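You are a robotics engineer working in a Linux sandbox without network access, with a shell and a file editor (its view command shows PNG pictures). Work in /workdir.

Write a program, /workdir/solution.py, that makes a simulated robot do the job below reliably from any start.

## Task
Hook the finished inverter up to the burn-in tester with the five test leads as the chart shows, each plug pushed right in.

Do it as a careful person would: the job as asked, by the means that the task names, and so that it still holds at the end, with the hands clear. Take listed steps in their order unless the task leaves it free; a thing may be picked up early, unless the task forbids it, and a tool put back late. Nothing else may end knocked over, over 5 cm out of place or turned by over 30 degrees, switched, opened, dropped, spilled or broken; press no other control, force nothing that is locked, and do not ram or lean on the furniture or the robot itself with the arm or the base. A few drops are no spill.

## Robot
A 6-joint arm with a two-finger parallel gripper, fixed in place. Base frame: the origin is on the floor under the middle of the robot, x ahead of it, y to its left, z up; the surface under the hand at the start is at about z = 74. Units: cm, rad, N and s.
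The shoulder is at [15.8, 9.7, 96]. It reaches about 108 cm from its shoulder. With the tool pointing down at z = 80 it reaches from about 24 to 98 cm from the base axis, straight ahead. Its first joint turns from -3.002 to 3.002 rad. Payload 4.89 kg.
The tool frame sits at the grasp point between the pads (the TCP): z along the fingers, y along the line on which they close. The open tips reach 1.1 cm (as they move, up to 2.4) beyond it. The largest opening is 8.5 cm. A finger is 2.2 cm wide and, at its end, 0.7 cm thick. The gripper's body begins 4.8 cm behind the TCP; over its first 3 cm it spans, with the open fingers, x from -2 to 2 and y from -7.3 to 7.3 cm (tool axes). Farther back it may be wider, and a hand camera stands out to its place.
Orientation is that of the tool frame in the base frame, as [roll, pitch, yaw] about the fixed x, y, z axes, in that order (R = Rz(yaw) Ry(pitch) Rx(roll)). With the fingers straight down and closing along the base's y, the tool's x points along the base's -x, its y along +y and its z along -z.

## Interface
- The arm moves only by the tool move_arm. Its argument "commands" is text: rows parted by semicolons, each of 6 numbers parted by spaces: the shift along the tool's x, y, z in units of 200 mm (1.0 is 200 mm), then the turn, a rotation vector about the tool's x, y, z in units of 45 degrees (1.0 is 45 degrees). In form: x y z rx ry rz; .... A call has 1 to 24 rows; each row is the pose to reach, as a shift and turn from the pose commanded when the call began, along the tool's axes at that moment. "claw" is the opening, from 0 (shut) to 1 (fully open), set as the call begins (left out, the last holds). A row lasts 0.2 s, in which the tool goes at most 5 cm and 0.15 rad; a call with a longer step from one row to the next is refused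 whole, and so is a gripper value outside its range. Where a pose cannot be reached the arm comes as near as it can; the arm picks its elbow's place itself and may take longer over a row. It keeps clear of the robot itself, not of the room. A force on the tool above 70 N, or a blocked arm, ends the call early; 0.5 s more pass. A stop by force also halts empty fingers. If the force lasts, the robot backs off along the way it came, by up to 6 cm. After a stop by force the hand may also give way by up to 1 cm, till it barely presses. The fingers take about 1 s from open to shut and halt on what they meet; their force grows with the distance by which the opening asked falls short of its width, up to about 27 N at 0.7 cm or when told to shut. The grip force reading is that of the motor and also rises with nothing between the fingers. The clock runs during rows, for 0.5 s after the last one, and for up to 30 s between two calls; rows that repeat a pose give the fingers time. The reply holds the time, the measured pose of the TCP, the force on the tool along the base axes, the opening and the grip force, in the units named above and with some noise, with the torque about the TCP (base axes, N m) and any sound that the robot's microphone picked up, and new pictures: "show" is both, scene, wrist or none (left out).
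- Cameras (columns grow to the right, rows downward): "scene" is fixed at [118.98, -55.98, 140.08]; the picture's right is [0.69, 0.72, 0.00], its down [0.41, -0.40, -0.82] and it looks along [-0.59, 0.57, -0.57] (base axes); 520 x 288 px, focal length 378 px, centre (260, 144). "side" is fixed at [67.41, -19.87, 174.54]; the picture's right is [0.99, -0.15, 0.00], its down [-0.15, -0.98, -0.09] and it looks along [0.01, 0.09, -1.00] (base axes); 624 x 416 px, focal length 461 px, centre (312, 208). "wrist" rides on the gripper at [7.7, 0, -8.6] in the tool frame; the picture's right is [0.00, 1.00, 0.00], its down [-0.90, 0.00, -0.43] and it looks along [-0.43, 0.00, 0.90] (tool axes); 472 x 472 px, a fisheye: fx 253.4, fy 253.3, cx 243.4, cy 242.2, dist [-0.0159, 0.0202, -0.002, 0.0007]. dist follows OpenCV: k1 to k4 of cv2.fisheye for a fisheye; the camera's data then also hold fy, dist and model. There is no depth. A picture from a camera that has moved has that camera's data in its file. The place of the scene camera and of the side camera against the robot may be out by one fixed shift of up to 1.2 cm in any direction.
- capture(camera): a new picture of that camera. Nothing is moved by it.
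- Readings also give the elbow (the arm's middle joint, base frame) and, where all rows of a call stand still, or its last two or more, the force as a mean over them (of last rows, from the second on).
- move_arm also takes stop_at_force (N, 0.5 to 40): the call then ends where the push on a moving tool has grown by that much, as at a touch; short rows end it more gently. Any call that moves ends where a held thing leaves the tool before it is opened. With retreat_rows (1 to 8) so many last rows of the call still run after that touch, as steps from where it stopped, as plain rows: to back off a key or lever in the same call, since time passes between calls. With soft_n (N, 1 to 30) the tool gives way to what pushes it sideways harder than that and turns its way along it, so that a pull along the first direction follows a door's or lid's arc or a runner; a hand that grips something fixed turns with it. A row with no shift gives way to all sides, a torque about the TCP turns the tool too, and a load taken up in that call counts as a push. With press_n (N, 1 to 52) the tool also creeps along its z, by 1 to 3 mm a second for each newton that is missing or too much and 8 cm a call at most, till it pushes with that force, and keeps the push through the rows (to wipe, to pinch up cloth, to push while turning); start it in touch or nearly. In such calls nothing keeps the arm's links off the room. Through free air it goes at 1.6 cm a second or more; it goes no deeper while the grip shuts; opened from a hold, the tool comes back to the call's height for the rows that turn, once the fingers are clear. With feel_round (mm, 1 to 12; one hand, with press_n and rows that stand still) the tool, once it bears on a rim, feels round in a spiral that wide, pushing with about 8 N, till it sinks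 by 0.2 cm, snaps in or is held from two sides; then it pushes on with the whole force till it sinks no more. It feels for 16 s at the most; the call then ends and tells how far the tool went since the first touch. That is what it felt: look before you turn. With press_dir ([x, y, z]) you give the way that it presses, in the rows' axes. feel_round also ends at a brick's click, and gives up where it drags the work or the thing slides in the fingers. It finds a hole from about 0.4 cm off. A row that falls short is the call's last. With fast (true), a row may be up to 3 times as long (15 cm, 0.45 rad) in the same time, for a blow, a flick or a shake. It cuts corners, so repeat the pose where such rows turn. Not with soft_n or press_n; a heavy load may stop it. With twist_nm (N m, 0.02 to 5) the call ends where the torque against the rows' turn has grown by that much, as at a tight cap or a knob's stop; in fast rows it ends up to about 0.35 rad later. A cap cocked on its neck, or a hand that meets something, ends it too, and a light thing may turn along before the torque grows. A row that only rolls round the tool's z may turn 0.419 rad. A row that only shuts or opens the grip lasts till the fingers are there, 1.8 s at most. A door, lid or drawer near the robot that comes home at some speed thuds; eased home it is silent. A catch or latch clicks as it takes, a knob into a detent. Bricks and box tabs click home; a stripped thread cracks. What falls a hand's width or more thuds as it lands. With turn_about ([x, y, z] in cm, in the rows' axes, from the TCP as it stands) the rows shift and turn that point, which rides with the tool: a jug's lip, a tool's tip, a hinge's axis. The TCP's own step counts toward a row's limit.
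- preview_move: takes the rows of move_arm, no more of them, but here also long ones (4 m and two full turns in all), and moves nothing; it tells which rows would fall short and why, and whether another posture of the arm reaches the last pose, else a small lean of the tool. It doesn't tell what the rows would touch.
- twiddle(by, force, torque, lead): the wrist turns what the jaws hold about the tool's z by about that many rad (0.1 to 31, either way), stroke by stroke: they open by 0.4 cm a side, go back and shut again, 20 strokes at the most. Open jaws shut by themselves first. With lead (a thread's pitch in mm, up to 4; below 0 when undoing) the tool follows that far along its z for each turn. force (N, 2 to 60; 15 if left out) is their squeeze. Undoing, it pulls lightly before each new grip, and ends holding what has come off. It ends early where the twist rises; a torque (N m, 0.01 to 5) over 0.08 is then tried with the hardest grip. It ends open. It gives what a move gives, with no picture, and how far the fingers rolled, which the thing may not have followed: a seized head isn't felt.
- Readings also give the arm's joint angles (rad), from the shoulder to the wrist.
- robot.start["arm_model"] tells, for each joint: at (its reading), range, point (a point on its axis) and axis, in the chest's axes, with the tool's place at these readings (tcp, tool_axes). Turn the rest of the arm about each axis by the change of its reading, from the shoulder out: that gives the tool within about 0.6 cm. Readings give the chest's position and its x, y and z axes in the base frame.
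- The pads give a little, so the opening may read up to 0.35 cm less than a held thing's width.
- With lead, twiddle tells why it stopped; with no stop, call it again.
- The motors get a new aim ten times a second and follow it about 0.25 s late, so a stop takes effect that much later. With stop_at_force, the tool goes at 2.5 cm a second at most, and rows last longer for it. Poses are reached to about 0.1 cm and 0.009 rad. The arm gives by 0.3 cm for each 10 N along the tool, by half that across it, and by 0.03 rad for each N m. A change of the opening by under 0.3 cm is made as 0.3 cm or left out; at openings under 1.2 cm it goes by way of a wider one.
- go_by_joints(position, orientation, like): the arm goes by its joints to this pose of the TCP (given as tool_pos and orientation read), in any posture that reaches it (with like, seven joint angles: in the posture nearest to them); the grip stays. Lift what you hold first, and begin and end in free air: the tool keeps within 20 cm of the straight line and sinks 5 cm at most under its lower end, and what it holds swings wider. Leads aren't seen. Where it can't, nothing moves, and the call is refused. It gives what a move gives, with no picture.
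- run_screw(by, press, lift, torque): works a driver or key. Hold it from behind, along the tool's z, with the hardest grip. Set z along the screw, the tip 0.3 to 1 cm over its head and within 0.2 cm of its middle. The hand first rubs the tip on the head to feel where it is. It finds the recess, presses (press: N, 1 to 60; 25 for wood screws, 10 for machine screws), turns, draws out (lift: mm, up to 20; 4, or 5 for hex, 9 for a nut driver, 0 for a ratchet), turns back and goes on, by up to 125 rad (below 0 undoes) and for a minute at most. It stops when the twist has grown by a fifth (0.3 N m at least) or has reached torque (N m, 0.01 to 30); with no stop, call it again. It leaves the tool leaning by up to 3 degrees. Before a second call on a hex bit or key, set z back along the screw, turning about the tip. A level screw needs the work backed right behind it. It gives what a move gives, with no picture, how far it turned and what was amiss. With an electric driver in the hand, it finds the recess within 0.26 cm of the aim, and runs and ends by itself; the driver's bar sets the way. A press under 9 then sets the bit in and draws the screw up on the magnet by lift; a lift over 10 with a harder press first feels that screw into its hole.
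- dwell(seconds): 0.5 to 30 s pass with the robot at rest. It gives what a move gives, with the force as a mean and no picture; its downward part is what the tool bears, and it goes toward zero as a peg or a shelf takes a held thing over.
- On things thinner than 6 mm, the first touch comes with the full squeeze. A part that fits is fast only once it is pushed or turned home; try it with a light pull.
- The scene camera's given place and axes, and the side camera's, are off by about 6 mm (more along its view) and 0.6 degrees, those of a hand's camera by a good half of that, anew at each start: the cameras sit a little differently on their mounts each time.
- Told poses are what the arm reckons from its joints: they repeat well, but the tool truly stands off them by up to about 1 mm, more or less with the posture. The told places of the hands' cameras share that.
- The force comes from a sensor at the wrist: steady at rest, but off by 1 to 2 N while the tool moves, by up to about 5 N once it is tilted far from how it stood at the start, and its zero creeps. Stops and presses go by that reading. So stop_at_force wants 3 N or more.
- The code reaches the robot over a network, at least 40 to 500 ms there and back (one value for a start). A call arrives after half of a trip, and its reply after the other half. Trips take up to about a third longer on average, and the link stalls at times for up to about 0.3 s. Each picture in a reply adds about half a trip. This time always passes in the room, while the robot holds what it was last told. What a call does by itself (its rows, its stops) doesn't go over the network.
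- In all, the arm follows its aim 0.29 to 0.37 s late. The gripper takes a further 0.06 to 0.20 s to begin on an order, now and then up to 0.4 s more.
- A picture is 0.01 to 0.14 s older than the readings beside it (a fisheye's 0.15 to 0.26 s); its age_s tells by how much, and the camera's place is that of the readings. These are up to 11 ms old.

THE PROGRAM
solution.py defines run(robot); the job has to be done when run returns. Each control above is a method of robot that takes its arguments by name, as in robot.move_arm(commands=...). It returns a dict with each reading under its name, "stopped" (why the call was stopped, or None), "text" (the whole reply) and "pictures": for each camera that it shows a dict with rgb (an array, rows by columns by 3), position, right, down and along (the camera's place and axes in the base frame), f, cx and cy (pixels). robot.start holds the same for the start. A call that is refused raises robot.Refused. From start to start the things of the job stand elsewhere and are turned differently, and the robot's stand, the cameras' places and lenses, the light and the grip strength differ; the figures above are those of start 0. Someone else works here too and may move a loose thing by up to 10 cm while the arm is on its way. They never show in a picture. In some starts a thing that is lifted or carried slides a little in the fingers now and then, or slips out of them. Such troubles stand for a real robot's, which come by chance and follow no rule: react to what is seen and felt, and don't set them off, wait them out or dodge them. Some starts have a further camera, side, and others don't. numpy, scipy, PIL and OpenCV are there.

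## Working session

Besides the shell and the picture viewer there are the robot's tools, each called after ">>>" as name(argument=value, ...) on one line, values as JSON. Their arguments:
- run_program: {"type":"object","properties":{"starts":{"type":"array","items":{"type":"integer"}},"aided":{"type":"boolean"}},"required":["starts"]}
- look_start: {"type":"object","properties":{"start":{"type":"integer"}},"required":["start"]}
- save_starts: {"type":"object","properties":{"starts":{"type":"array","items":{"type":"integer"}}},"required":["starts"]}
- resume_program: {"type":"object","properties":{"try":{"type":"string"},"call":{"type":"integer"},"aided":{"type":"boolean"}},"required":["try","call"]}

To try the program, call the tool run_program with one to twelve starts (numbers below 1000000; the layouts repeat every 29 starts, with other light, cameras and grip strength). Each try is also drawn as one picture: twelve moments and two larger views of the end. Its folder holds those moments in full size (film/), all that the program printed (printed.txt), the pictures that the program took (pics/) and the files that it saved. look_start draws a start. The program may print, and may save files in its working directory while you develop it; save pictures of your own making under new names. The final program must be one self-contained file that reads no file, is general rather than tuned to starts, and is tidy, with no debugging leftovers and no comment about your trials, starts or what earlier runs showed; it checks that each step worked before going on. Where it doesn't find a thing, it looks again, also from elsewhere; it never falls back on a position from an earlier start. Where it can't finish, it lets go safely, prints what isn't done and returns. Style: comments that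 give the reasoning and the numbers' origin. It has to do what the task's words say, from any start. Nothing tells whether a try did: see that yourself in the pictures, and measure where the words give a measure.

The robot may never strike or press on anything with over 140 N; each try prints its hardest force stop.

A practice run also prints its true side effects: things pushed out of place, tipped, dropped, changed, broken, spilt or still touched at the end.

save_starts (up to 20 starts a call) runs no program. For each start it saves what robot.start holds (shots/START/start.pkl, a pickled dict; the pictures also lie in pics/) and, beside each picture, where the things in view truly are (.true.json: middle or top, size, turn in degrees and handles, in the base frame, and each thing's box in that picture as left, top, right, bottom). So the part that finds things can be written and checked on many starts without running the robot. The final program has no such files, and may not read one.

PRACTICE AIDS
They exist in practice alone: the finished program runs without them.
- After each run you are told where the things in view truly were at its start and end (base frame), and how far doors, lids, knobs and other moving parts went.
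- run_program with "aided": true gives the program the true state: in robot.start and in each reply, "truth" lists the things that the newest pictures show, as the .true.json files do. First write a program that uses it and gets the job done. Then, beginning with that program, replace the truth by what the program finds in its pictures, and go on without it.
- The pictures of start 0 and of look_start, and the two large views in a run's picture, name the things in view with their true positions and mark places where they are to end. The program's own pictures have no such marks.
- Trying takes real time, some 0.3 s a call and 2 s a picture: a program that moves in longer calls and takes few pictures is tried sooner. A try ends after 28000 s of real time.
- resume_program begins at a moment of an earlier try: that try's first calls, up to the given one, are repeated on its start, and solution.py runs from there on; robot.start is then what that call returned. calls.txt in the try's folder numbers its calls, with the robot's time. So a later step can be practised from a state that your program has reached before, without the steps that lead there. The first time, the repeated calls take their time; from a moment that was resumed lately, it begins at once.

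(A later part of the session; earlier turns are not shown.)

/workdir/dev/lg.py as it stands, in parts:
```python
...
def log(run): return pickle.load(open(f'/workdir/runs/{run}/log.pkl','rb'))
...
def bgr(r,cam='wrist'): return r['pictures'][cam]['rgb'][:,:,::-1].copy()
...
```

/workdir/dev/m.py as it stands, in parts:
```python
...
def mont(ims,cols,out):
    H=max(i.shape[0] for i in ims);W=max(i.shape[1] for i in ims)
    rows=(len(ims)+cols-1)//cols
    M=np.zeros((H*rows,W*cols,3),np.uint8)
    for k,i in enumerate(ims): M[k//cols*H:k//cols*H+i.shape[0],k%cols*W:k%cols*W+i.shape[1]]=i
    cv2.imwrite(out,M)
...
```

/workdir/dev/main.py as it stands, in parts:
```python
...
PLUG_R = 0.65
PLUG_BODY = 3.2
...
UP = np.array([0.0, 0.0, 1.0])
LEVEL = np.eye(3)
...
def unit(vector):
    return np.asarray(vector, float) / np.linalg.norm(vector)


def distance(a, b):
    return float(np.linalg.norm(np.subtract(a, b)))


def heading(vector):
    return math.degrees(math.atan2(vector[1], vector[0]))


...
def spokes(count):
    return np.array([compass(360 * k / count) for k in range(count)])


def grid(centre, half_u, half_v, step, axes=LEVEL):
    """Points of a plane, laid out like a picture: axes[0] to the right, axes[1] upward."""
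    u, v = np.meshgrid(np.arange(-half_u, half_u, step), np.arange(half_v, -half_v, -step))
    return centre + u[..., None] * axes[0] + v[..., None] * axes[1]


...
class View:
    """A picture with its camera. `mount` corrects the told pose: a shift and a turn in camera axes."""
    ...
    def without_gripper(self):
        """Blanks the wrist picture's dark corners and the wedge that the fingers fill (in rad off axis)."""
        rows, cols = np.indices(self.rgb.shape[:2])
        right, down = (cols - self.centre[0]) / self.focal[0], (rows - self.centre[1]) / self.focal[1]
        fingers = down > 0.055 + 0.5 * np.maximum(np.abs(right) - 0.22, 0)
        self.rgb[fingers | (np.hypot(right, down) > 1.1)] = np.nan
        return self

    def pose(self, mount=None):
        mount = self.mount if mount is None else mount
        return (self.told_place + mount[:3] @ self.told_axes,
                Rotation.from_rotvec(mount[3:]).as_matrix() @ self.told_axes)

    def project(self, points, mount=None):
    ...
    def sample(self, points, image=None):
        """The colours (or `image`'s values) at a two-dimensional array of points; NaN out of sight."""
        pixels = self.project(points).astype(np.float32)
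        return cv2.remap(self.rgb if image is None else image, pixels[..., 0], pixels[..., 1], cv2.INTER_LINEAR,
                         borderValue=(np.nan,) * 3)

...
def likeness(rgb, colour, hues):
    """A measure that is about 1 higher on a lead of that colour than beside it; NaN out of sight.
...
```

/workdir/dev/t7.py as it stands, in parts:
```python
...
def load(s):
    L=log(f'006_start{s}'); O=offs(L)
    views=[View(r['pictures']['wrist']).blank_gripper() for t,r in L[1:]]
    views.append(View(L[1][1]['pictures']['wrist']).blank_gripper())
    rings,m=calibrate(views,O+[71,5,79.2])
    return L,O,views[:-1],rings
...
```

```bash
cd /workdir/dev; cat drops.py; cat spy.py; cat lg.py; cat rep.py; cat fake.py; ls ../runs
```

```text
def run(robot):
    import pickle
    seed = int(abs(robot.start['pictures']['scene']['position'][0]) * 1000)
    rng = np.random.default_rng(seed)
    job = HookUp(robot); arm = job.arm; data = []
    try:
        job.survey(np.zeros(3))
        for a, b in sorted(job.leads.values(), key=lambda ends: -ends[0].rack @ job.back):
            order = (a, b) if distance(a.socket, b.rack) < distance(b.socket, a.rack) else (b, a)
            k = rng.integers(2)
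            if k: job.connect(order[0])
            plug = order[k]; phase = rng.uniform(0.05, 2.2)
            travel = arm.travel; count = [0]
            def dropping(place=None, axes=None, **kw):
                if arm.holds_plug():
                    count[0] += 1
                    if count[0] - 2 == int(min(phase, 1.99)):
                        f = min(phase - (count[0] - 2), 1); p0, R0 = arm.aim
                        R = R0 if axes is None else R0 @ Rotation.from_rotvec(f * Rotation.from_matrix(R0.T @ axes).as_rotvec()).as_matrix()
                        travel(p0 + f * (np.array(place) - p0), R); at = arm.place.copy()
                        arm.move(claw=0.22, rest=3)
                        raise Setback(str(at.round(1)))
                travel(place, axes, **kw)
            arm.travel = dropping
            try:
                job.hover(plug, job.draw_from_rack(plug))
            except Setback as e: at = str(e)
            arm.travel = travel
            arm.rise_to(job.over_chart, claw=CLAW)
            reps = []
            for u, yaw in ((-10, -90), (10, -60)):
                job.look_at(job.centre - 5 * job.back + u * job.along, yaw, 32); reps.append(arm.reply)
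            other = order[1 - k]; fixed = other.socket if k else other.rack
            T = sorted([t for t in arm.reply['truth'] if t['name'] == plug.colour + ' plug'], key=lambda t: -distance(t['centre'], fixed))
            t = T[0] if T and distance(T[0]['centre'][:2], fixed[:2]) > 1 else None
            if t and t['centre'][2] > 73:
                for yaw in (-60, 30):
                    job.look_at(np.array(t['centre']), yaw, 21); reps.append(arm.reply)
            print(plug.colour, plug.box.name[0], k, 'at', at, '->', t and (np.round(t['centre'] - job.centre + [71, 5.2, 79.2], 1), t['tilt']))
            data.append(dict(colour=plug.colour, side=plug.box.name, fixed=fixed, truth=t, reps=reps, mount=job.mount, hues=job.hues, centre=job.centre, sockets=[(b.places, b.colours) for b in job.boxes]))
    finally:
        pickle.dump(data, open('drops.pkl', 'wb'))

_run = run
def run(robot):
    import pickle, inspect
    log = [('start', {}, robot.start)]
    class Spy:
        start = robot.start
        Refused = robot.Refused
        def __getattr__(self, name):
            def call(**kw):
                reply = getattr(robot, name)(**kw)
                fr = inspect.stack()[1:8]
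                plug = next((f.frame.f_locals['plug'] for f in fr if 'plug' in f.frame.f_locals), None)
                tag = '<'.join(f.function for f in fr if f.function not in ('move', 'travel', 'run', 'work', '_run', '<module>'))
                log.append(((plug.colour + ' ' + plug.box.name[0].upper() + ' ' if plug else '') + tag, kw, reply))
                return reply
            return call
    try:
        _run(Spy())
    finally:
        pickle.dump(log, open('log.pkl', 'wb'))
import pickle,numpy as np,cv2,sys
from m import mont
from scipy.spatial.transform import Rotation
np.set_printoptions(precision=2,suppress=True,linewidth=220)
def log(run): return pickle.load(open(f'/workdir/runs/{run}/log.pkl','rb'))
def G(r): return np.array(r['tool_pos'])+Rotation.from_euler('xyz',r['orientation']).as_matrix()[:,2]
def bgr(r,cam='wrist'): return r['pictures'][cam]['rgb'][:,:,::-1].copy()
def show(L,a=0,b=None,pref=''):
    for i,(t,k,r) in list(enumerate(L))[a:b]:
        if 'tool_pos' in r and t.startswith(pref):
            print(i,t[:44],{x:y for x,y in k.items() if x not in('commands','press_dir')},'t%.0f'%r['time'],G(r),'F',r['ft_force'],'gap',r['finger_gap'],r['gripper_force'],r.get('heard',''),r.get('the tool went since the first touch',''),(r['stopped'] or '')[:50])
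if __name__=='__main__':
    show(log(sys.argv[1]),int(sys.argv[2]),int(sys.argv[3]))
# replay the survey of a logged run offline
from main import *
from lg import log,bgr,mont
import main
def replay(run,first=0):
    L=log(run)
    pics=[r for t,k,r in L if 'survey' in t and 'wrist' in r.get('pictures',{}) and k][first:]
    class R:
        start=L[0][2]
        def capture(self,camera): return L[0][2]
    j=HookUp(R()); seq=iter(pics); j.seen=[]
    def look(*a,**k):
        j.seen.append(View(next(seq)['pictures']['wrist'],j.mount).without_gripper()); return j.seen[-1]
    j.look=look; j.arm.rise_to=lambda *a,**k: None
    return j,L
# offline smoke test: replays pictures of nearest logged pose
import pickle,sys,numpy as np
from main import *
from t1 import offs
def job_from(s):
    L=pickle.load(open(f'/workdir/runs/006_start{s}/log.pkl','rb'))
    class R:
        start=L[0][1]
        def capture(self,camera): return L[0][1]
    j=HookUp(R())
    seq=iter([1,1,2,3,4,5,6,7,1])
    j.look=lambda *a,**k: View(L[next(seq)][1]['pictures']['wrist'],j.mount).without_gripper()
    j.arm.rise_to=lambda *a,**k: None
    return j,offs(L)
np.set_printoptions(precision=2,suppress=True,linewidth=200)
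import time
for s in [1,7,27,36]:
    j,O=job_from(s); t0=time.time(); j.survey(np.zeros(3))
    print(s,'%.1f'%(time.time()-t0),j.along,j.back,[len(b.places) for b in j.boxes],len(j.leads))
    if s==36:
        for c,ends in j.leads.items(): print(c,*[(p.rack-O,p.socket-O,round(j.cable_heading(p))) for p in ends])
003_start0
004_start0
005_start14
005_start2
005_start23
005_start26
005_start4
005_start9
006_start1
006_start17
006_start27
006_start3
006_start31
006_start36
006_start7
006_start9
007_start100
007_start101
007_start102
007_start103
007_start104
007_start105
007_start106
007_start107
007_start108
007_start109
```

```bash
cd /workdir/dev; grep -n "def lettering" main.py; sed -n '290,452p' main.py
```

```text
300:def lettering(view, centre, half_u, half_v, axes):
                others = agreeing(self.laid_on([(j, a), (k, b)]))
                if len(others) > max(len(best), 2):     # any two rings fit somewhere; a move takes three
                    best = others
        if best:
            self.places = self.laid_on(best)
        return [k for k, _ in best]


# ---------------------------------------------------------------- chart

def lettering(view, centre, half_u, half_v, axes):
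    """The line of print in a patch, cut to its outline and scaled to one size for comparing.

    Blur makes a minus sign faint, so there is one version for each of two ink thresholds.
    """
    grey = view.sample(grid(centre, half_u, half_v, half_v / 30, axes)).mean(-1)
    if not np.isfinite(grey).all():
        return []
    ink = 1 - grey / (ndimage.grey_closing(grey, 30) + 1)       # closing over half the height leaves bare paper
    versions = []
    for share in (0.3, 0.45):
        blots, _ = ndimage.label(ink > max(share * np.percentile(ink, 99), 0.05))
        cut = np.r_[0, blots[0], blots[-1], blots[:, 0], blots[:, -1]]      # bits of rings or of other lines
        rows, cols = np.nonzero(~np.isin(blots, cut))
        if len(rows) > 40:
            line = ink[rows.min():rows.max() + 1, cols.min():cols.max() + 1]
            line = cv2.GaussianBlur(cv2.resize(line, (64, 20), interpolation=cv2.INTER_AREA), (0, 0), 1.5)
            versions.append(unit((line - line.mean()).ravel()))
    return versions


def read_chart(view, centre, axes):
    """For each lead's colour, the print at the left (inverter) and right (tester) end of its bar."""
    entries = {}
    for a, b in itertools.permutations(find_rings(view, centre, 22, 0.6, axes), 2):
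        span = (b.place - a.place) @ axes[0]
        if a.colour != b.colour or span < 6:
            continue
        paper = view.sample(a.place + 1.5 * (spokes(8) @ axes)[None]).min(-1).max()
        if not (view.sample(np.linspace(a.place, b.place, 20)[None]).min(-1) < 0.7 * paper).all():
            continue
        along = unit(b.place - a.place)
        frame = np.array([along, np.cross(axes[2], along), axes[2]])
        # The names begin just past the dots and are up to two thirds as long as the bar.
        entries[a.colour] = [lettering(view, dot.place + way * 0.48 * span * along, 0.38 * span, 0.12 * span, frame)
                             for dot, way in ((a, -1), (b, 1))]
    return entries


def named_socket(name, labels):
    """The key of the label that reads like `name`, or None if none clearly does.

    "24 V" correlates with itself by over 0.9 and with "12 V" by up to 0.8, so the bar is high
    where a colour has more sockets than its lead needs.
    """
    scores = {key: max((a @ b for a in name for b in label), default=0.0) for key, label in labels.items()}
    second, best = ([0.0, 0.0] + sorted(scores.values()))[-2:]
    return max(scores, key=scores.get) if best > max(0.86 if len(labels) > 2 else 0.6, second + 0.08) else None


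# ---------------------------------------------------------------- plugs

def likeness(rgb, colour, hues):
    """A measure that is about 1 higher on a lead of that colour than beside it; NaN out of sight.

    Shade and gloss leave the hue alone, so it is compared with `hues`, taken from the socket rings
    in the same light. Black has no hue; it is just darker than all that is round it.
    """
    hue, saturation, value = hsv(rgb)
    if colour == "black":
        like = -2.0 * np.log(value + 8)
    else:
        like = np.exp(-0.5 * (wrap(hue - hues[colour]) / HUE_WINDOWS[colour]) ** 2) * ramp(saturation, 0.2, 0.4)
    return np.where(np.isfinite(rgb[..., 0]), like, np.nan).astype(np.float32)


def upright_score(view, tops, like, strict):
    """How clearly a plug stands under each of a grid of tops, up to 1, by a picture of its likeness.

    It has to stand out on both flanks and beyond its top; if `strict`, all round the far side
    of the top, which no strip of shadow does but its own cable may spoil in a single view.
    """
    side = np.cross(tops - view.pose()[0], UP)
    side /= np.linalg.norm(side, axis=-1, keepdims=True) + 1e-9
    beyond = np.cross(UP, side)

    def contrast(depth, way):
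        inside, outside = (view.sample(tops - depth * UP + reach * way, like) for reach in (0.3, 1.0))
        return np.tanh(1.5 * (inside - outside))

    flanks = [np.mean([contrast(depth, way) for depth in (0.2, 1.0, 1.8)], 0) for way in (side, -side)]
    rim = [contrast(0.0, way) for way in (beyond, 0.71 * (beyond + side), 0.71 * (beyond - side))]
    return np.min(flanks + (rim if strict else [np.max(rim, 0)]), 0)


def spot_plugs(views, tops, colour, hues, least):
    """Those of a grid of tops under which the views agree on an upright plug, the clearest first."""
    scores = [upright_score(view, tops, likeness(view.rgb, colour, hues), len(views) > 1) for view in views]
    score = np.nansum(scores, 0) / np.maximum(np.isfinite(scores).sum(0), min(len(views), 2))
    return [tops[at] for at in peaks(ndimage.gaussian_filter(score, 0.7), least, 9)]


def outline_strength(view, tops):
    """How well an upright plug's outline lies on the picture's edges, for each of a list of tops."""
    side = unit(np.cross(tops.mean(0) - view.pose()[0], UP))
    outline = [(0.0, way) for way in spokes(20)] + list(itertools.product(np.arange(0.3, 2.5, 0.3), (side, -side)))
    inside, outside = (view.sample(tops[:, None] + [way * (PLUG_R + gap) - depth * UP for depth, way in outline])
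                       for gap in (-0.09, 0.09))
    # The root keeps a few strong edges from outweighing many faint ones.
    return np.sqrt(np.linalg.norm(inside - outside, axis=-1)).mean(1)


def fit_plug(views, top):
    """Refines the top of an upright plug to about 0.2 cm, coarse to fine."""
    views = [view for view in views if view.shows(top, 1.6)]
    for reach in (0.9, 0.15) if views else ():
        tops = grid(top, reach, reach, reach / 9).reshape(-1, 3)
        top = tops[np.nansum([outline_strength(view, tops) for view in views], 0).argmax()]
    return top


class Plug:
    """One end of a lead: where it stands in its rack and which socket the chart gives it."""

    def __init__(self, colour, rack, other_rack, box, index):
        self.colour, self.rack, self.box, self.index = colour, rack, box, index
        self.cable = heading(other_rack - rack)     # the lead runs straight from rack to rack
        self.home = False
        self.name = f"{colour} lead's plug for the {box.name}"

    @property
    def socket(self):
        return self.box.places[self.index]


# ---------------------------------------------------------------- arm

class Arm:
    """Moves the grip point to poses in the base frame and keeps the latest readings."""

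    def __init__(self, robot):
        self.robot = robot
        self.aim = None
        self.snaps = 0
        self.note(robot.start)
        self.camera = self.axes.T @ (np.array(robot.start["pictures"]["wrist"]["position"]) - self.place)

    def note(self, reply):
        self.reply = reply
        self.axes = Rotation.from_euler("xyz", reply["orientation"]).as_matrix()
        self.place = np.array(reply["tool_pos"]) + GRIP_AHEAD * self.axes[:, 2]
        self.gap = reply["finger_gap"]
        self.stopped = reply["stopped"]
        self.snaps += "snap" in str(reply.get("heard"))
        # Rows count from the commanded pose. It is tracked here, but after a stop, a press or a
        # pose out of reach the robot goes on from where it stands.
        if (self.aim is None or self.stopped or distance(self.aim[0], self.place) > 0.2
                or Rotation.from_matrix(self.aim[1].T @ self.axes).magnitude() > 0.015):
            self.aim = self.place, self.axes

    def move(self, place=None, axes=None, rest=0, **options):
        """Goes in a straight line, then stands for `rest` rows; the options are those of move_arm."""
        start, frame = self.aim
```

>>> run_program(starts=[200,201,202,203,204], aided=true)

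```text
start 200: the program ran to its end; ended at 223 s after 120 calls; force stops 0; side effects: none; picture: runs/008_start200/film.png
truly, at the start (base frame, cm): red test lead middle [74.0, 0.3, 75.1]; red plug middle [53.5, 0.2, 76.9], turned 0.0 degrees; red plug middle [94.5, 0.2, 76.9], turned 180.0 degrees; black test lead middle [74.0, 3.1, 75.0]; black plug middle [50.9, 2.9, 76.9], turned 0.0 degrees; black plug middle [97.1, 2.9, 76.9], turned 180.0 degrees; brown test lead middle [74.0, 5.7, 75.1]; brown plug middle [53.5, 5.6, 76.9], turned 0.0 degrees; brown plug middle [94.5, 5.6, 76.9], turned 180.0 degrees; blue test lead middle [74.0, 8.5, 75.0]; blue plug middle [50.9, 8.3, 76.9], turned 0.0 degrees; blue plug middle [97.1, 8.3, 76.9], turned -180.0 degrees; green test lead middle [74.0, 11.1, 75.1]; green plug middle [53.5, 11.0, 76.9], turned 0.0 degrees; green plug middle [94.5, 11.0, 76.9], turned 180.0 degrees
truly, at the end (base frame, cm): red test lead middle [73.7, 3.1, 75.1]; red plug middle [53.6, 0.2, 76.9], turned 2.0 degrees; red plug middle [92.5, 10.0, 77.4], turned -155.0 degrees; black test lead middle [69.7, 10.3, 77.0]; black plug middle [52.8, 11.4, 76.8], turned -44.0 degrees; black plug middle [84.8, 24.8, 79.9], turned -146.0 degrees; brown test lead middle [74.7, 8.8, 76.1]; brown plug middle [61.3, 18.6, 79.9], turned -73.0 degrees; brown plug middle [92.0, 13.2, 76.4], turned -142.0 degrees; blue test lead middle [76.7, 8.9, 76.3]; blue plug middle [65.5, 18.6, 79.9], turned -69.0 degrees; blue plug middle [85.5, 19.2, 80.0], turned -92.0 degrees; green test lead middle [75.2, 12.5, 76.4]; green plug middle [61.5, 21.9, 79.8], turned -55.0 degrees; green plug middle [94.4, 11.1, 76.9], turned 175.0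 degrees; burn-in tester middle [87.5, 21.6, 76.6], turned 0.0 degrees
green i 0 at [68.4 17.8 87.5] -> (array([56.9,  7. , 79.8]), 90)
blue t 1 at [84.7 18.6 87.4] -> (array([80.5,  4.4, 79.8]), 90)
brown t 1 at [89.5 11.7 87.5] -> (array([87.2, -1.7, 76.4]), 20)
black i 1 at [56.5 14.5 87.3] -> (array([48. , -3.5, 76.8]), 90)
red t 0 at [91.7  6.2 84.3] -> (array([87.7, -4.9, 77.4]), 63)

start 201: the program ran to its end; ended at 249 s after 132 calls; force stops 0; side effects: none; picture: runs/008_start201/film.png
truly, at the start (base frame, cm): red test lead middle [79.0, -14.7, 75.1]; red plug middle [58.5, -14.8, 76.9], turned 0.0 degrees; red plug middle [99.5, -14.8, 76.9], turned 180.0 degrees; black test lead middle [79.0, -11.9, 75.0]; black plug middle [55.9, -12.1, 76.9], turned 0.0 degrees; black plug middle [102.1, -12.1, 76.9], turned 180.0 degrees; brown test lead middle [79.0, -9.3, 75.1]; brown plug middle [58.5, -9.4, 76.9], turned 0.0 degrees; brown plug middle [99.5, -9.4, 76.9], turned 180.0 degrees; blue test lead middle [79.0, -6.5, 75.0]; blue plug middle [55.9, -6.7, 76.9], turned 0.0 degrees; blue plug middle [102.1, -6.7, 76.9], turned -180.0 degrees; green test lead middle [79.0, -3.9, 75.1]; green plug middle [58.5, -4.0, 76.9], turned 0.0 degrees; green plug middle [99.5, -4.0, 76.9], turned 180.0 degrees
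truly, at the end (base frame, cm): red test lead middle [74.2, -4.1, 77.2]; red plug middle [58.5, -14.8, 76.9], turned 18.0 degrees; red plug middle [82.5, 13.3, 79.8], turned -113.0 degrees; black test lead middle [74.2, -4.3, 77.0]; black plug middle [58.1, -2.4, 76.8], turned -52.0 degrees; black plug middle [89.8, 9.8, 79.9], turned -145.0 degrees; brown test lead middle [79.9, -6.4, 76.1]; brown plug middle [66.3, 3.6, 79.9], turned -71.0 degrees; brown plug middle [96.7, -2.3, 77.7], turned -138.0 degrees; blue test lead middle [82.4, -6.2, 76.3]; blue plug middle [70.5, 3.6, 79.9], turned -68.0 degrees; blue plug middle [93.1, 3.6, 80.0], turned -99.0 degrees; green test lead middle [82.9, -4.3, 75.7]; green plug middle [74.7, 3.6, 79.9], turned -69.0 degrees; green plug middle [100.7, -1.1, 76.5], turned -162.0 degrees; hook-up chart middle [79.0, 24.1, 87.3], turned 0.0 degrees
green t 1 at [95.4 -4.  86.1] -> (array([90.7, -1. , 76.4]), 3)
blue t 1 at [91.   2.2 87.8] -> (array([83. ,  3.7, 79.7]), 90)
brown t 1 at [95.8 -5.7 85.6] -> (array([86.9, -2.2, 77.6]), 55)
black i 1 at [60.9 -3.2 87.8] -> (array([48.4, -2.3, 76.7]), 90)
red t 0 at [84.4  9.7 87.5] -> (array([72.7, 13.4, 79.7]), 91)

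start 202: the program ran to its end; ended at 270 s after 137 calls; force stops 0; side effects: none; picture: runs/008_start202/film.png
truly, at the start (base frame, cm): red test lead middle [74.0, -4.7, 75.1]; red plug middle [53.5, -4.8, 76.9], turned 0.0 degrees; red plug middle [94.5, -4.8, 76.9], turned 180.0 degrees; black test lead middle [74.0, -2.0, 75.0]; black plug middle [50.9, -2.1, 76.9], turned 0.0 degrees; black plug middle [97.1, -2.1, 76.9], turned 180.0 degrees; brown test lead middle [74.0, 0.7, 75.1]; brown plug middle [53.5, 0.6, 76.9], turned 0.0 degrees; brown plug middle [94.5, 0.6, 76.9], turned 180.0 degrees; blue test lead middle [74.0, 3.4, 75.0]; blue plug middle [50.9, 3.3, 76.9], turned 0.0 degrees; blue plug middle [97.1, 3.3, 76.9], turned 180.0 degrees; green test lead middle [74.0, 6.1, 75.1]; green plug middle [53.5, 6.0, 76.9], turned 0.0 degrees; green plug middle [94.5, 6.0, 76.9], turned 180.0 degrees; light switch rocker middle [50.0, 43.3, 119.3], turned to 7.0 degrees (shut -7.0, open 7.0)
truly, at the end (base frame, cm): red test lead middle [72.0, 2.3, 76.7]; red plug middle [53.5, -4.9, 76.9], turned 8.0 degrees; red plug middle [90.7, 6.6, 75.8], turned -179.0 degrees; black test lead middle [71.9, 5.6, 76.9]; black plug middle [50.8, 1.9, 76.8], turned 0.0 degrees; black plug middle [84.4, 19.7, 80.0], turned -28.0 degrees; brown test lead middle [75.4, 5.2, 76.4]; brown plug middle [61.3, 13.6, 79.9], turned -68.0 degrees; brown plug middle [91.2, 11.2, 79.8], turned -136.0 degrees; blue test lead middle [76.3, 3.4, 76.6]; blue plug middle [65.5, 13.6, 79.9], turned -69.0 degrees; blue plug middle [82.7, 14.1, 80.0], turned -81.0 degrees; green test lead middle [78.8, 4.1, 75.8]; green plug middle [69.7, 13.6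, 79.9], turned -69.0 degrees; green plug middle [96.3, 6.8, 76.9], turned -164.0 degrees; burn-in tester middle [87.5, 16.6, 76.6], turned 0.0 degrees
truly, parts that move: light switch rocker turns from -7 (shut) to 7 (open) degrees: 7 at the start, 7 to 7 on the way, 7 at the end
green t 1 at [89.7  6.1 87.2] -> (array([91.4, -3.5, 76.9]), 90)
blue t 1 at [84.7 13.6 87.4] -> (array([78. ,  3.3, 79.9]), 90)
brown t 1 at [89.8  9.5 87.4] -> (array([86.2,  1.2, 79.9]), 90)
black i 1 at [52.4  0.5 82.7] -> (array([45.9, -8.1, 76.9]), 90)
red t 0 at [86.6 10.  87.6] -> (array([85.8, -3.4, 75.9]), 45)

start 203: the program ran to its end; ended at 199 s after 106 calls; force stops 0; side effects: none; picture: runs/008_start203/film.png
truly, at the start (base frame, cm): red test lead middle [69.0, -14.7, 75.1]; red plug middle [48.5, -14.8, 76.9], turned 0.0 degrees; red plug middle [89.5, -14.8, 76.9], turned 180.0 degrees; black test lead middle [69.0, -12.0, 75.0]; black plug middle [45.9, -12.1, 76.9], turned 0.0 degrees; black plug middle [92.1, -12.1, 76.9], turned 180.0 degrees; brown test lead middle [69.0, -9.3, 75.1]; brown plug middle [48.5, -9.4, 76.9], turned 0.0 degrees; brown plug middle [89.5, -9.4, 76.9], turned 180.0 degrees; blue test lead middle [69.0, -6.6, 75.0]; blue plug middle [45.9, -6.7, 76.9], turned 0.0 degrees; blue plug middle [92.1, -6.7, 76.9], turned 180.0 degrees; green test lead middle [69.0, -3.9, 75.1]; green plug middle [48.5, -4.0, 76.9], turned 0.0 degrees; green plug middle [89.5, -4.0, 76.9], turned 180.0 degrees; finished inverter middle [55.5, 6.6, 76.6], turned 0.0 degrees
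truly, at the end (base frame, cm): red test lead middle [66.1, -6.4, 77.4]; red plug middle [48.5, -14.8, 76.9], turned 13.0 degrees; red plug middle [80.2, 7.8, 79.8], turned -139.0 degrees; black test lead middle [65.9, -5.1, 77.1]; black plug middle [45.9, -12.2, 76.9], turned -3.0 degrees; black plug middle [78.2, 12.1, 79.8], turned -116.0 degrees; brown test lead middle [68.9, -10.1, 75.2]; brown plug middle [48.4, -9.6, 76.8], turned -8.0 degrees; brown plug middle [89.4, -9.5, 76.9], turned -169.0 degrees; blue test lead middle [72.6, -7.4, 75.7]; blue plug middle [60.5, 3.6, 79.9], turned -68.0 degrees; blue plug middle [93.2, -5.6, 76.8], turned -175.0 degrees; green test lead middle [73.4, -4.0, 75.7]; green plug middle [64.7, 3.6, 79.9], turned -69.0 degrees; green plug middle [91.7, -1.7, 76.2], turned -163.0 degrees; burn-in tester middle [82.5, 6.6, 76.6], turned 0.0 degrees
green t 1 at [82.8 -2.7 87.4] -> (array([91.7, -1.6, 76.3]), 29)
blue t 1 at [91.2 -6.1 81.8] -> (array([93.2, -5.5, 76.9]), 90)
brown i 0 at [49.2 -8.7 81.4] -> (array([48.4, -9.5, 77. ]), 89)
black t 0 at [79.9  9.9 87.4] -> (array([78.3, 12.2, 79.9]), 90)
red t 0 at [78.2  4.9 87.4] -> (array([80.3,  7.9, 79.9]), 90)

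start 204: the program ran to its end; ended at 236 s after 106 calls; force stops 0; side effects: none; picture: runs/008_start204/film.png
truly, at the start (base frame, cm): red test lead middle [69.0, -19.7, 75.1]; red plug middle [48.5, -19.8, 76.9], turned 0.0 degrees; red plug middle [89.5, -19.8, 76.9], turned 180.0 degrees; black test lead middle [69.0, -16.9, 75.0]; black plug middle [45.9, -17.1, 76.9], turned 0.0 degrees; black plug middle [92.1, -17.1, 76.9], turned 180.0 degrees; brown test lead middle [69.0, -14.3, 75.1]; brown plug middle [48.5, -14.4, 76.9], turned 0.0 degrees; brown plug middle [89.5, -14.4, 76.9], turned 180.0 degrees; blue test lead middle [69.0, -11.5, 75.0]; blue plug middle [45.9, -11.7, 76.9], turned 0.0 degrees; blue plug middle [92.1, -11.7, 76.9], turned -180.0 degrees; green test lead middle [69.0, -8.9, 75.1]; green plug middle [48.5, -9.0, 76.9], turned 0.0 degrees; green plug middle [89.5, -9.0, 76.9], turned 180.0 degrees; finished inverter middle [55.5, 1.6, 76.6], turned 0.0 degrees
truly, at the end (base frame, cm): red test lead middle [68.6, -15.7, 75.4]; red plug middle [48.5, -19.8, 76.9], turned 11.0 degrees; red plug middle [88.6, -12.4, 78.1], turned -164.0 degrees; black test lead middle [64.2, -10.0, 77.2]; black plug middle [45.3, -11.8, 76.8], turned -25.0 degrees; black plug middle [79.8, 4.8, 79.9], turned -146.0 degrees; brown test lead middle [70.5, -11.7, 76.5]; brown plug middle [55.6, -0.3, 80.0], turned -45.0 degrees; brown plug middle [89.5, -14.4, 76.9], turned -175.0 degrees; blue test lead middle [70.4, -11.8, 75.8]; blue plug middle [58.4, -1.1, 79.9], turned -93.0 degrees; blue plug middle [92.1, -11.7, 76.9], turned -172.0 degrees; green test lead middle [72.6, -9.8, 76.9]; green plug middle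 [64.7, -1.4, 79.9], turned -69.0 degrees; green plug middle [85.6, -2.1, 79.8], turned -134.0 degrees; burn-in tester middle [82.5, 1.6, 76.6], turned 0.0 degrees
green t 1 at [79.9 -5.5 87.7] -> (array([85.8,  3. , 79.7]), 82)
blue i 0 at [59.  -2.6 87.8] -> (array([58.6,  3.9, 79.6]), 90)
brown i 0 at [56.  -2.3 87.8] -> (array([55.7,  4.9, 79.8]), 75)
black i 1 at [ 47.9 -13.7  83.6] -> (array([45.4, -6.7, 76.6]), 90)
red t 0 at [ 85.1 -10.5  86.7] -> (array([88.7, -7.3, 77.9]), 41)
```

```bash
cd /workdir/dev; sed -n '452,475p' main.py; cat m.py; cat > dv.py <<'E'
import pickle,numpy as np,cv2,sys
from m import mont
from lg import bgr
def D(s,run='008'): return pickle.load(open(f'/workdir/runs/{run}_start{s}/drops.pkl','rb'))
if __name__=='__main__':
    ims=[]
    for s in [200,201,202,203,204]:
        for d in D(s):
            t=d['truth']
            if t and len(d['reps'])>2:
                from main import View
                r=d['reps'][2]; v=View(r['pictures']['wrist'],d['mount']); p=v.project(np.array(t['centre']))
                im=cv2.getRectSubPix(bgr(r),(130,130),tuple(map(float,p))); im=cv2.resize(im,None,fx=2,fy=2,interpolation=cv2.INTER_CUBIC)
                cv2.putText(im,f"{s} {d['colour']} {t['tilt']}",(3,14),0,0.5,(0,255,255),1); ims.append(im)
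    while len(ims)%6: ims.append(ims[0]*0)
    cv2.imwrite('/workdir/view/drops.png',np.vstack([np.hstack(ims[i:i+6]) for i in range(0,len(ims),6)]))
    print(t)
E
python dv.py
```

```text
        start, frame = self.aim
        place = start if place is None else np.asarray(place, float)
        axes = frame if axes is None else axes
        shift = frame.T @ (place - start - GRIP_AHEAD * (axes[:, 2] - frame[:, 2]))
        twist = Rotation.from_matrix(frame.T @ axes).as_rotvec()
        count = max(1, math.ceil(max(np.linalg.norm(shift) / ROW_SHIFT, np.linalg.norm(twist) / ROW_TURN)))
        if count + rest > 24:
            self.move((start + place) / 2, frame @ Rotation.from_rotvec(twist / 2).as_matrix())
            if not self.stopped:
                self.move(place, axes, rest, **options)
            return
        last = np.r_[shift / 20, twist / (np.pi / 4)]
        rows = [last * min(row / count, 1) for row in range(1, count + rest + 1)]
        self.aim = place, axes
        self.note(self.robot.move_arm(commands=";".join(" ".join(f"{value:.5f}" for value in row) for row in rows),
                                      **options))

    def travel(self, place=None, axes=None, **options):
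        """A move through free air, which nothing should stop."""
        self.move(place, axes, **options)
        if self.stopped:
            raise Setback(f"the arm was stopped on its way: {self.stopped}")

    def rise_to(self, z, **options):
import sys,cv2,numpy as np,glob,os
def mont(ims,cols,out):
    H=max(i.shape[0] for i in ims);W=max(i.shape[1] for i in ims)
    rows=(len(ims)+cols-1)//cols
    M=np.zeros((H*rows,W*cols,3),np.uint8)
    for k,i in enumerate(ims): M[k//cols*H:k//cols*H+i.shape[0],k%cols*W:k%cols*W+i.shape[1]]=i
    cv2.imwrite(out,M)
if __name__=='__main__':
    out=sys.argv[1]; cols=int(sys.argv[2]); sc=float(sys.argv[3]); crop=eval(sys.argv[4])
    ims=[]
    for f in sys.argv[5:]:
        im=cv2.imread(f)
        if crop: im=im[crop[1]:crop[3],crop[0]:crop[2]]
        im=cv2.resize(im,None,fx=sc,fy=sc,interpolation=cv2.INTER_CUBIC if sc>=1 else cv2.INTER_AREA)
        cv2.putText(im,os.path.basename(f)[:-4],(3,14),0,0.45,(0,255,255),1); ims.append(im)
    mont(ims,cols,out)
{'name': 'red plug', 'centre': [88.6, -12.4, 78.1], 'size': [1.3, 1.2, 5.0], 'yaw': -164.0, 'tilt': 41, 'foot_top_z': [75.7, 80.5]}
```

View /workdir/view/drops.png

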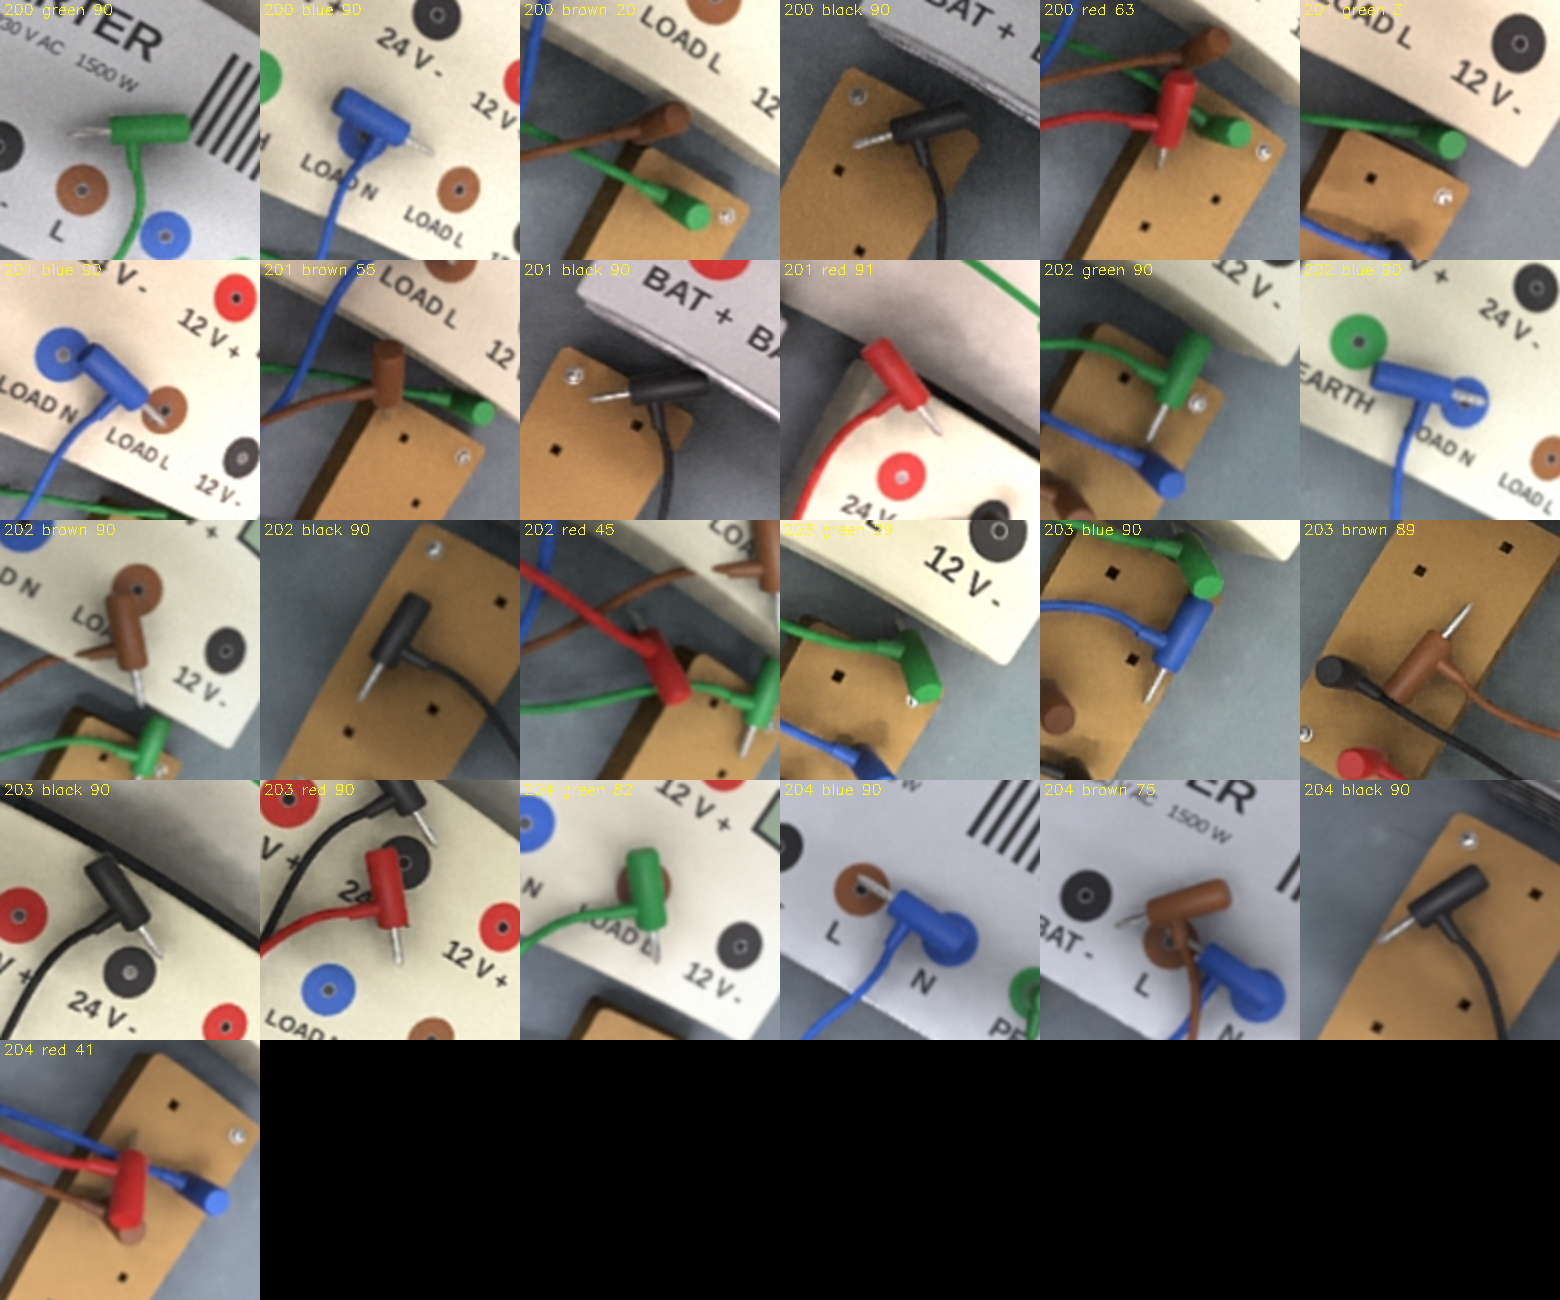

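```bash
cd /workdir/dev; cp main.py main_v1.py; cat > loose.py <<'E'
from main import *
SLEEVE_AT = 2.3
Pose = namedtuple("Pose", "middle axis score")

def units(v):
    return v / (np.linalg.norm(v, axis=-1, keepdims=True) + 1e-9)

def thick_spots(views, likes, middle, frame):
    """Places where all views show a patch of the lead's colour as wide as a plug, the clearest first."""
    layers = np.array([grid(middle + z * UP, 36, 22, 0.4, frame) for z in np.arange(-6.0, 2.5, 0.4)])
    patches = []
    for view, like in zip(views, likes):
        scale = view.focal[0] / (view.pose()[0][2] - middle[2] + 5)
        narrow, wide = (cv2.morphologyEx(np.nan_to_num(like, nan=np.nanmin(like)), cv2.MORPH_OPEN,
                                         cv2.getStructuringElement(cv2.MORPH_ELLIPSE, (2 * round(r * scale) + 1,) * 2)) for r in (0.35, 1.0))
        patch = np.where(np.isfinite(like), np.tanh(1.5 * (narrow - wide)), np.nan).astype(np.float32)
        patches.append([view.sample(layer, patch) for layer in layers])
    score = np.nansum(patches, 0) / np.maximum(np.isfinite(patches).sum(0), 2)
    score = ndimage.gaussian_filter(score, 1.0)
    found = np.argwhere((score > 0.2) & (score == ndimage.maximum_filter(score, 9)))
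    return [layers[tuple(at)] for at in sorted(found, key=lambda at: -score[tuple(at)])]

def silhouette_score(view, like, middles, axes, gap):
    sight = units(middles - view.pose()[0])
    side = units(np.cross(sight, axes))
    ahead = np.cross(side, sight)
    rim = np.cross(side, axes); rim *= np.sign(np.sum(rim * ahead, -1, keepdims=True))
    parts = [[(s * axes + way * PLUG_R * side, way * side) for s in (-1.3, -0.65, 0, 0.65, 1.3)] for way in (1, -1)]
    parts += [[(way * (PLUG_BODY / 2 * axes + PLUG_R * (c * rim + s * side)), way * (c * ahead + s * side))
               for c, s in ((0.7, 0.7), (1, 0), (0.7, -0.7)) ] for way in (1, -1)]
    out = []
    for part in parts:
        at, normal = np.moveaxis(np.array(part), 1, 0)
        inside, outside = (view.sample(middles + at + g * normal, like) for g in (-gap, gap))
        out.append(np.tanh(1.5 * (inside - outside)).mean(0))
    return np.array(out)

def total(views, likes, middles, axes, gap):
    parts = np.array([silhouette_score(view, like, middles, axes, gap) for view, like in zip(views, likes)])
    each = 0.35 * parts[:, :2].min(1) + 0.25 * parts[:, :2].mean(1) + 0.4 * parts[:, 2:].mean(1)
    return np.nansum(each, 0) / np.maximum(np.isfinite(each).sum(0), 2)

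def fit_pose(views, likes, middle):
    random = np.random.default_rng(0)
    middles, axes = middle[None], UP[None]
    for spread, swing, gap in ((0.6, 9, 0.35), (0.4, 0.4, 0.3), (0.3, 0.25, 0.25), (0.2, 0.15, 0.2), (0.1, 0.1, 0.15), (0.05, 0.05, 0.15)):
        pick = random.integers(len(middles), size=1000)
        middles = np.r_[middles, middles[pick] + spread * random.normal(size=(1000, 3))]
        axes = np.r_[axes, units(axes[pick] + swing * random.normal(size=(1000, 3)))]
        scores = total(views, likes, middles, axes, gap)
        best = np.argsort(-scores)[:12]
        middles, axes = middles[best], axes[best]
    return Pose(middles[0], axes[0], scores[best[0]])

def find_sleeve(views, likes, pose):
    across = unit(np.cross(pose.axis, [0.1, 0.2, 1]))
    ways = spokes(36)[:, :2] @ [across, np.cross(pose.axis, across)]
    res = []
    for sign in (1, -1):
        root = pose.middle + sign * (SLEEVE_AT - PLUG_BODY / 2) * pose.axis
        line = root + np.array([0.95, 1.3, 1.65, 2.0])[:, None, None] * ways
        sc = []; pin = []
        for view, like in zip(views, likes):
            sight = unit(root - view.pose()[0])
            side = 0.55 * units(np.cross(sight, ways))
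            sc.append(np.tanh(1.5 * (view.sample(line, like) - np.maximum(view.sample(line + side, like), view.sample(line - side, like)))).mean(0))
        sc = np.nan_to_num(sc).mean(0)
        res.append((sc.max(), sign, ways[sc.argmax()]))
    return sorted(res, key=lambda r: -r[0])
E
cat > tl.py <<'E'
from loose import *
from dv import D
from lg import bgr
import time,sys
np.set_printoptions(precision=2,suppress=True,linewidth=200)
ims=[]
for s in [200,201,202,203,204]:
    for d in D(s):
        t=d['truth']; t0=time.time()
        V=[View(r['pictures']['wrist'],d['mount']).without_gripper() for r in d['reps']]
        Lk=[likeness(v.rgb,d['colour'],d['hues']) for v in V]
        seeds=[p for p in thick_spots(V[:2],Lk[:2],d['centre']+[-2,-10,0],LEVEL) if distance(p[:2],d['fixed'][:2])>1.5]
        C=np.array(t['centre'])
        poses=sorted([fit_pose(V[:2],Lk[:2],p) for p in seeds[:10]],key=lambda p:-p.score)
        poses=[p for p in poses if distance(p.middle[:2],d['fixed'][:2])>1.2]
        rank=[i for i,p in enumerate(seeds) if distance(p,C)<2.6]
        good=[p for p in poses if distance(p.middle,C)<1.8]; bad=[p.score for p in poses if distance(p.middle,C)>=1.8]
        p=fit_pose(V[2:]+V[:2],Lk[2:]+Lk[:2],good[0].middle if good else C)
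        r=find_sleeve(V,Lk,p); a=r[0][1]*p.axis
        print(s,d['colour'][:3],'seeds',len(seeds),rank[:1],'good %.2f bad %.2f'%(good[0].score if good else 0,max(bad,default=0)),'fine %.2f'%p.score,'err',p.middle+0.9*a-C,'tilt %d/%d'%(np.degrees(np.arccos(-a[2])),t['tilt']),'cable %d/%d'%(heading(r[0][2]),t['yaw']),'sl %.2f %.2f'%(r[0][0],r[1][0]),'%.1fs'%(time.time()-t0))
E
python tl.py
```

```text
200 gre seeds 7 [5] good 0.40 bad 0.56 fine 0.81 err [-0.06 -0.04 -0.15] tilt 88/90 cable -55/-57 sl 0.68 0.06 0.4s
200 blu seeds 10 [] good 0.00 bad 0.57 fine 0.61 err [ 0.27  0.07 -0.62] tilt 83/90 cable -51/-90 sl 0.37 0.18 0.4s
200 bro seeds 3 [0] good 0.65 bad 0.57 fine 0.62 err [-0.1  -0.16  0.01] tilt 22/20 cable -148/-142 sl 0.57 0.30 0.2s
200 bla seeds 73 [] good 0.00 bad 0.94 fine 0.78 err [0.03 0.05 0.99] tilt 164/90 cable -25/-44 sl 0.51 0.41 0.4s
200 red seeds 4 [1] good 0.68 bad 0.52 fine 0.69 err [-0.1   0.15 -0.34] tilt 52/63 cable -150/-155 sl 0.84 0.24 0.2s
201 gre seeds 4 [2] good 0.00 bad 0.72 fine 0.69 err [-0.19 -0.13  2.14] tilt 145/3 cable -163/-162 sl 0.65 0.62 0.3s
201 blu seeds 3 [] good 0.00 bad 0.65 fine 0.67 err [ 0.2  -0.14 -0.57] tilt 74/90 cable -103/-103 sl 0.88 0.04 0.2s
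201 bro seeds 5 [0] good 0.72 bad 0.46 fine 0.73 err [-0.24 -0.04 -0.03] tilt 49/55 cable -133/-137 sl 0.76 0.23 0.3s
201 bla seeds 75 [39] good 0.00 bad 0.95 fine 0.75 err [-0.34  0.56  1.26] tilt 158/90 cable 24/-51 sl 0.64 0.43 0.4s
201 red seeds 8 [] good 0.00 bad 0.60 fine 0.78 err [-0.04 -0.05  0.06] tilt 91/91 cable -110/-113 sl 0.84 0.00 0.4s
202 gre seeds 5 [1] good 0.74 bad 0.64 fine 0.71 err [ 0.12  0.15 -0.15] tilt 92/90 cable -178/-176 sl 0.81 0.06 0.3s
202 blu seeds 8 [] good 0.00 bad 0.59 fine 0.69 err [-1.8  -0.39  1.35] tilt 170/90 cable 173/-75 sl 0.12 0.04 0.4s
202 bro seeds 3 [0] good 0.66 bad 0.22 fine 0.66 err [ 0.04  0.1  -0.31] tilt 68/90 cable -135/-136 sl 0.70 0.19 0.2s
202 bla seeds 89 [] good 0.00 bad 0.95 fine 0.90 err [-0.23 -0.01 -0.44] tilt 90/90 cable 0/0 sl 0.45 0.19 0.4s
202 red seeds 8 [0] good 0.73 bad 0.55 fine 0.76 err [ 1.37 -0.77  0.3 ] tilt 81/45 cable -91/-179 sl 0.32 0.21 0.4s
203 gre seeds 8 [2] good 0.00 bad 0.75 fine 0.74 err [ 0.87 -0.76  0.79] tilt 28/29 cable 168/-163 sl 0.24 0.22 0.4s
203 blu seeds 10 [1] good 0.71 bad 0.38 fine 0.73 err [ 0.37  0.01 -0.33] tilt 54/90 cable -177/-177 sl 0.86 0.28 0.4s
203 bro seeds 4 [] good 0.00 bad 0.51 fine 0.72 err [ 0.11 -0.06  0.1 ] tilt 82/89 cable -10/-8 sl 0.77 0.03 0.3s
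203 bla seeds 86 [2] good 0.92 bad 0.88 fine 0.86 err [ 0.16  0.09 -0.36] tilt 71/90 cable -114/-115 sl 0.99 0.22 0.4s
203 red seeds 13 [0] good 0.77 bad 0.50 fine 0.78 err [ 0.03  0.05 -0.05] tilt 89/90 cable -140/-139 sl 0.90 0.02 0.4s
204 gre seeds 6 [0] good 0.74 bad 0.38 fine 0.72 err [ 0.09  0.06 -0.26] tilt 60/82 cable -136/-138 sl 0.88 0.29 0.3s
204 blu seeds 7 [0] good 0.00 bad 0.75 fine 0.55 err [-0.06 -0.06  0.5 ] tilt 166/90 cable -79/-94 sl 0.84 0.64 0.4s
204 bro seeds 3 [] good 0.00 bad 0.37 fine 0.69 err [-0.25  0.01 -0.93] tilt 59/75 cable -40/-45 sl 0.47 0.19 0.2s
204 bla seeds 68 [] good 0.00 bad 0.82 fine 0.92 err [-0.22  0.1  -0.44] tilt 77/90 cable -27/-25 sl 0.59 0.33 0.4s
204 red seeds 8 [0] good 0.61 bad 0.46 fine 0.66 err [-0.03 -0.    0.19] tilt 75/41 cable -161/-164 sl 0.63 0.18 0.4s
```

```bash
cd /workdir/dev; cat > tv.py <<'E'
from loose import *
from dv import D
from lg import bgr,mont
ims=[]
for s,k in [(200,1),(200,3),(201,4)]:
    d=D(s)[k]
    for r in d['reps'][:2]:
        v=View(r['pictures']['wrist'],d['mount']).without_gripper(); l=likeness(v.rgb,d['colour'],d['hues'])
        if d['colour']=='black': l=(l+10.5)/3
        ims+= [bgr(r)[:330],cv2.cvtColor((np.clip(np.nan_to_num(l,nan=0.2),0,1)*255).astype(np.uint8),cv2.COLOR_GRAY2BGR)[:330]]
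mont(ims,4,'/workdir/view/a.png')
E
python tv.py; python - <<'E'
import pickle
s=pickle.load(open('/workdir/runs/007_start100/log.pkl','rb'))[0][2]
print(s['arm_model'])
E
sed -n 1,60p arm.py
```

```text
{'at': [-0.02025, 0.17209, 0.0, 1.54933, 1.72142, 1.57062, -0.0199], 'range': [[-2.96706, 2.96706], [-1.65806, 1.95477], [0.0, 0.0], [0.03491, 2.86234], [-1.15192, 4.76475], [-2.96706, 2.96706], [-3.05433, 3.05433]], 'point': [[6.0, 0.0, 0.0], [6.28, 13.8, 0.0], [6.28, 13.8, 0.0], [13.29, 0.55, 41.87], [52.04, -0.23, 36.0], [52.29, 12.46, 36.0], [62.29, 12.26, 26.0]], 'axis': [[0.0, 0.0, 1.0], [0.0203, 0.9998, 0.0], [0.0, 0.0, 0.0], [0.0203, 0.9998, 0.0], [-0.0203, -0.9998, 0.0], [-0.9998, 0.0203, -0.0001], [0.0001, 0.0001, -1.0]], 'slides': [False, False, False, False, False, False, False], 'tcp': [62.3, 12.26, 11.79], 'tool_axes': [[-1.0, 0.0005, -0.0001], [0.0005, 1.0, 0.0001], [0.0001, 0.0001, -1.0]]}
from sight import *

GRIP_AHEAD = 1.0        # middle of the shut pads beyond the TCP
TRAVEL_Z = 108.0        # above the chart's top edge (about 101) with the fingers to spare
ROW_SHIFT, ROW_TURN = 4.5, 0.14     # per row, a little under move_arm's limits


def heading(vector):
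    return math.degrees(math.atan2(vector[1], vector[0]))


def compass(degrees):
    return np.array([math.cos(math.radians(degrees)), math.sin(math.radians(degrees)), 0.0])


def wrap(degrees):
    return (degrees + 180) % 360 - 180


def turn(axis, degrees):
    return Rotation.from_rotvec(math.radians(degrees) * unit(axis)).as_matrix()


def hand_axes(yaw, lean=0.0, toward=None):
    """Tool axes with the fingers down and the camera behind the heading `yaw`.

    The fingers lean by `lean` degrees toward the heading `toward`, by default that of `yaw`.
    """
    hinge = np.cross(compass(yaw if toward is None else toward), UP)
    return turn(hinge, lean) @ turn(UP, yaw) @ np.diag([-1.0, 1.0, -1.0])


class Arm:
    """Moves the grip point (the middle of the pads) to poses in the base frame."""

    def __init__(self, robot):
        self.robot = robot
        self.aim = None
        self.snaps = 0
        self.note(robot.start)
        self.camera = self.axes.T @ (np.array(robot.start["pictures"]["wrist"]["position"]) - self.place)

    def note(self, reply):
        self.reply = reply
        self.axes = Rotation.from_euler("xyz", reply["orientation"]).as_matrix()
        self.place = np.array(reply["tool_pos"]) + GRIP_AHEAD * self.axes[:, 2]
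        self.gap = reply["finger_gap"]
        self.stopped = reply["stopped"]
        self.snaps += "snap" in str(reply.get("heard"))
        # Rows count from the commanded pose. It is tracked here, but after a stop, a press or a
        # pose out of reach the robot goes on from where it stands.
        if (self.aim is None or self.stopped or distance(self.aim[0], self.place) > 0.2
                or Rotation.from_matrix(self.aim[1].T @ self.axes).magnitude() > 0.015):
            self.aim = self.place, self.axes

    def move(self, place=None, axes=None, rest=0, **options):
        """Goes in a straight line, then stands for `rest` rows; options are those of move_arm."""
        place = self.aim[0] if place is None else np.asarray(place, float)
        axes = self.aim[1] if axes is None else axes
        start, frame = self.aim
```

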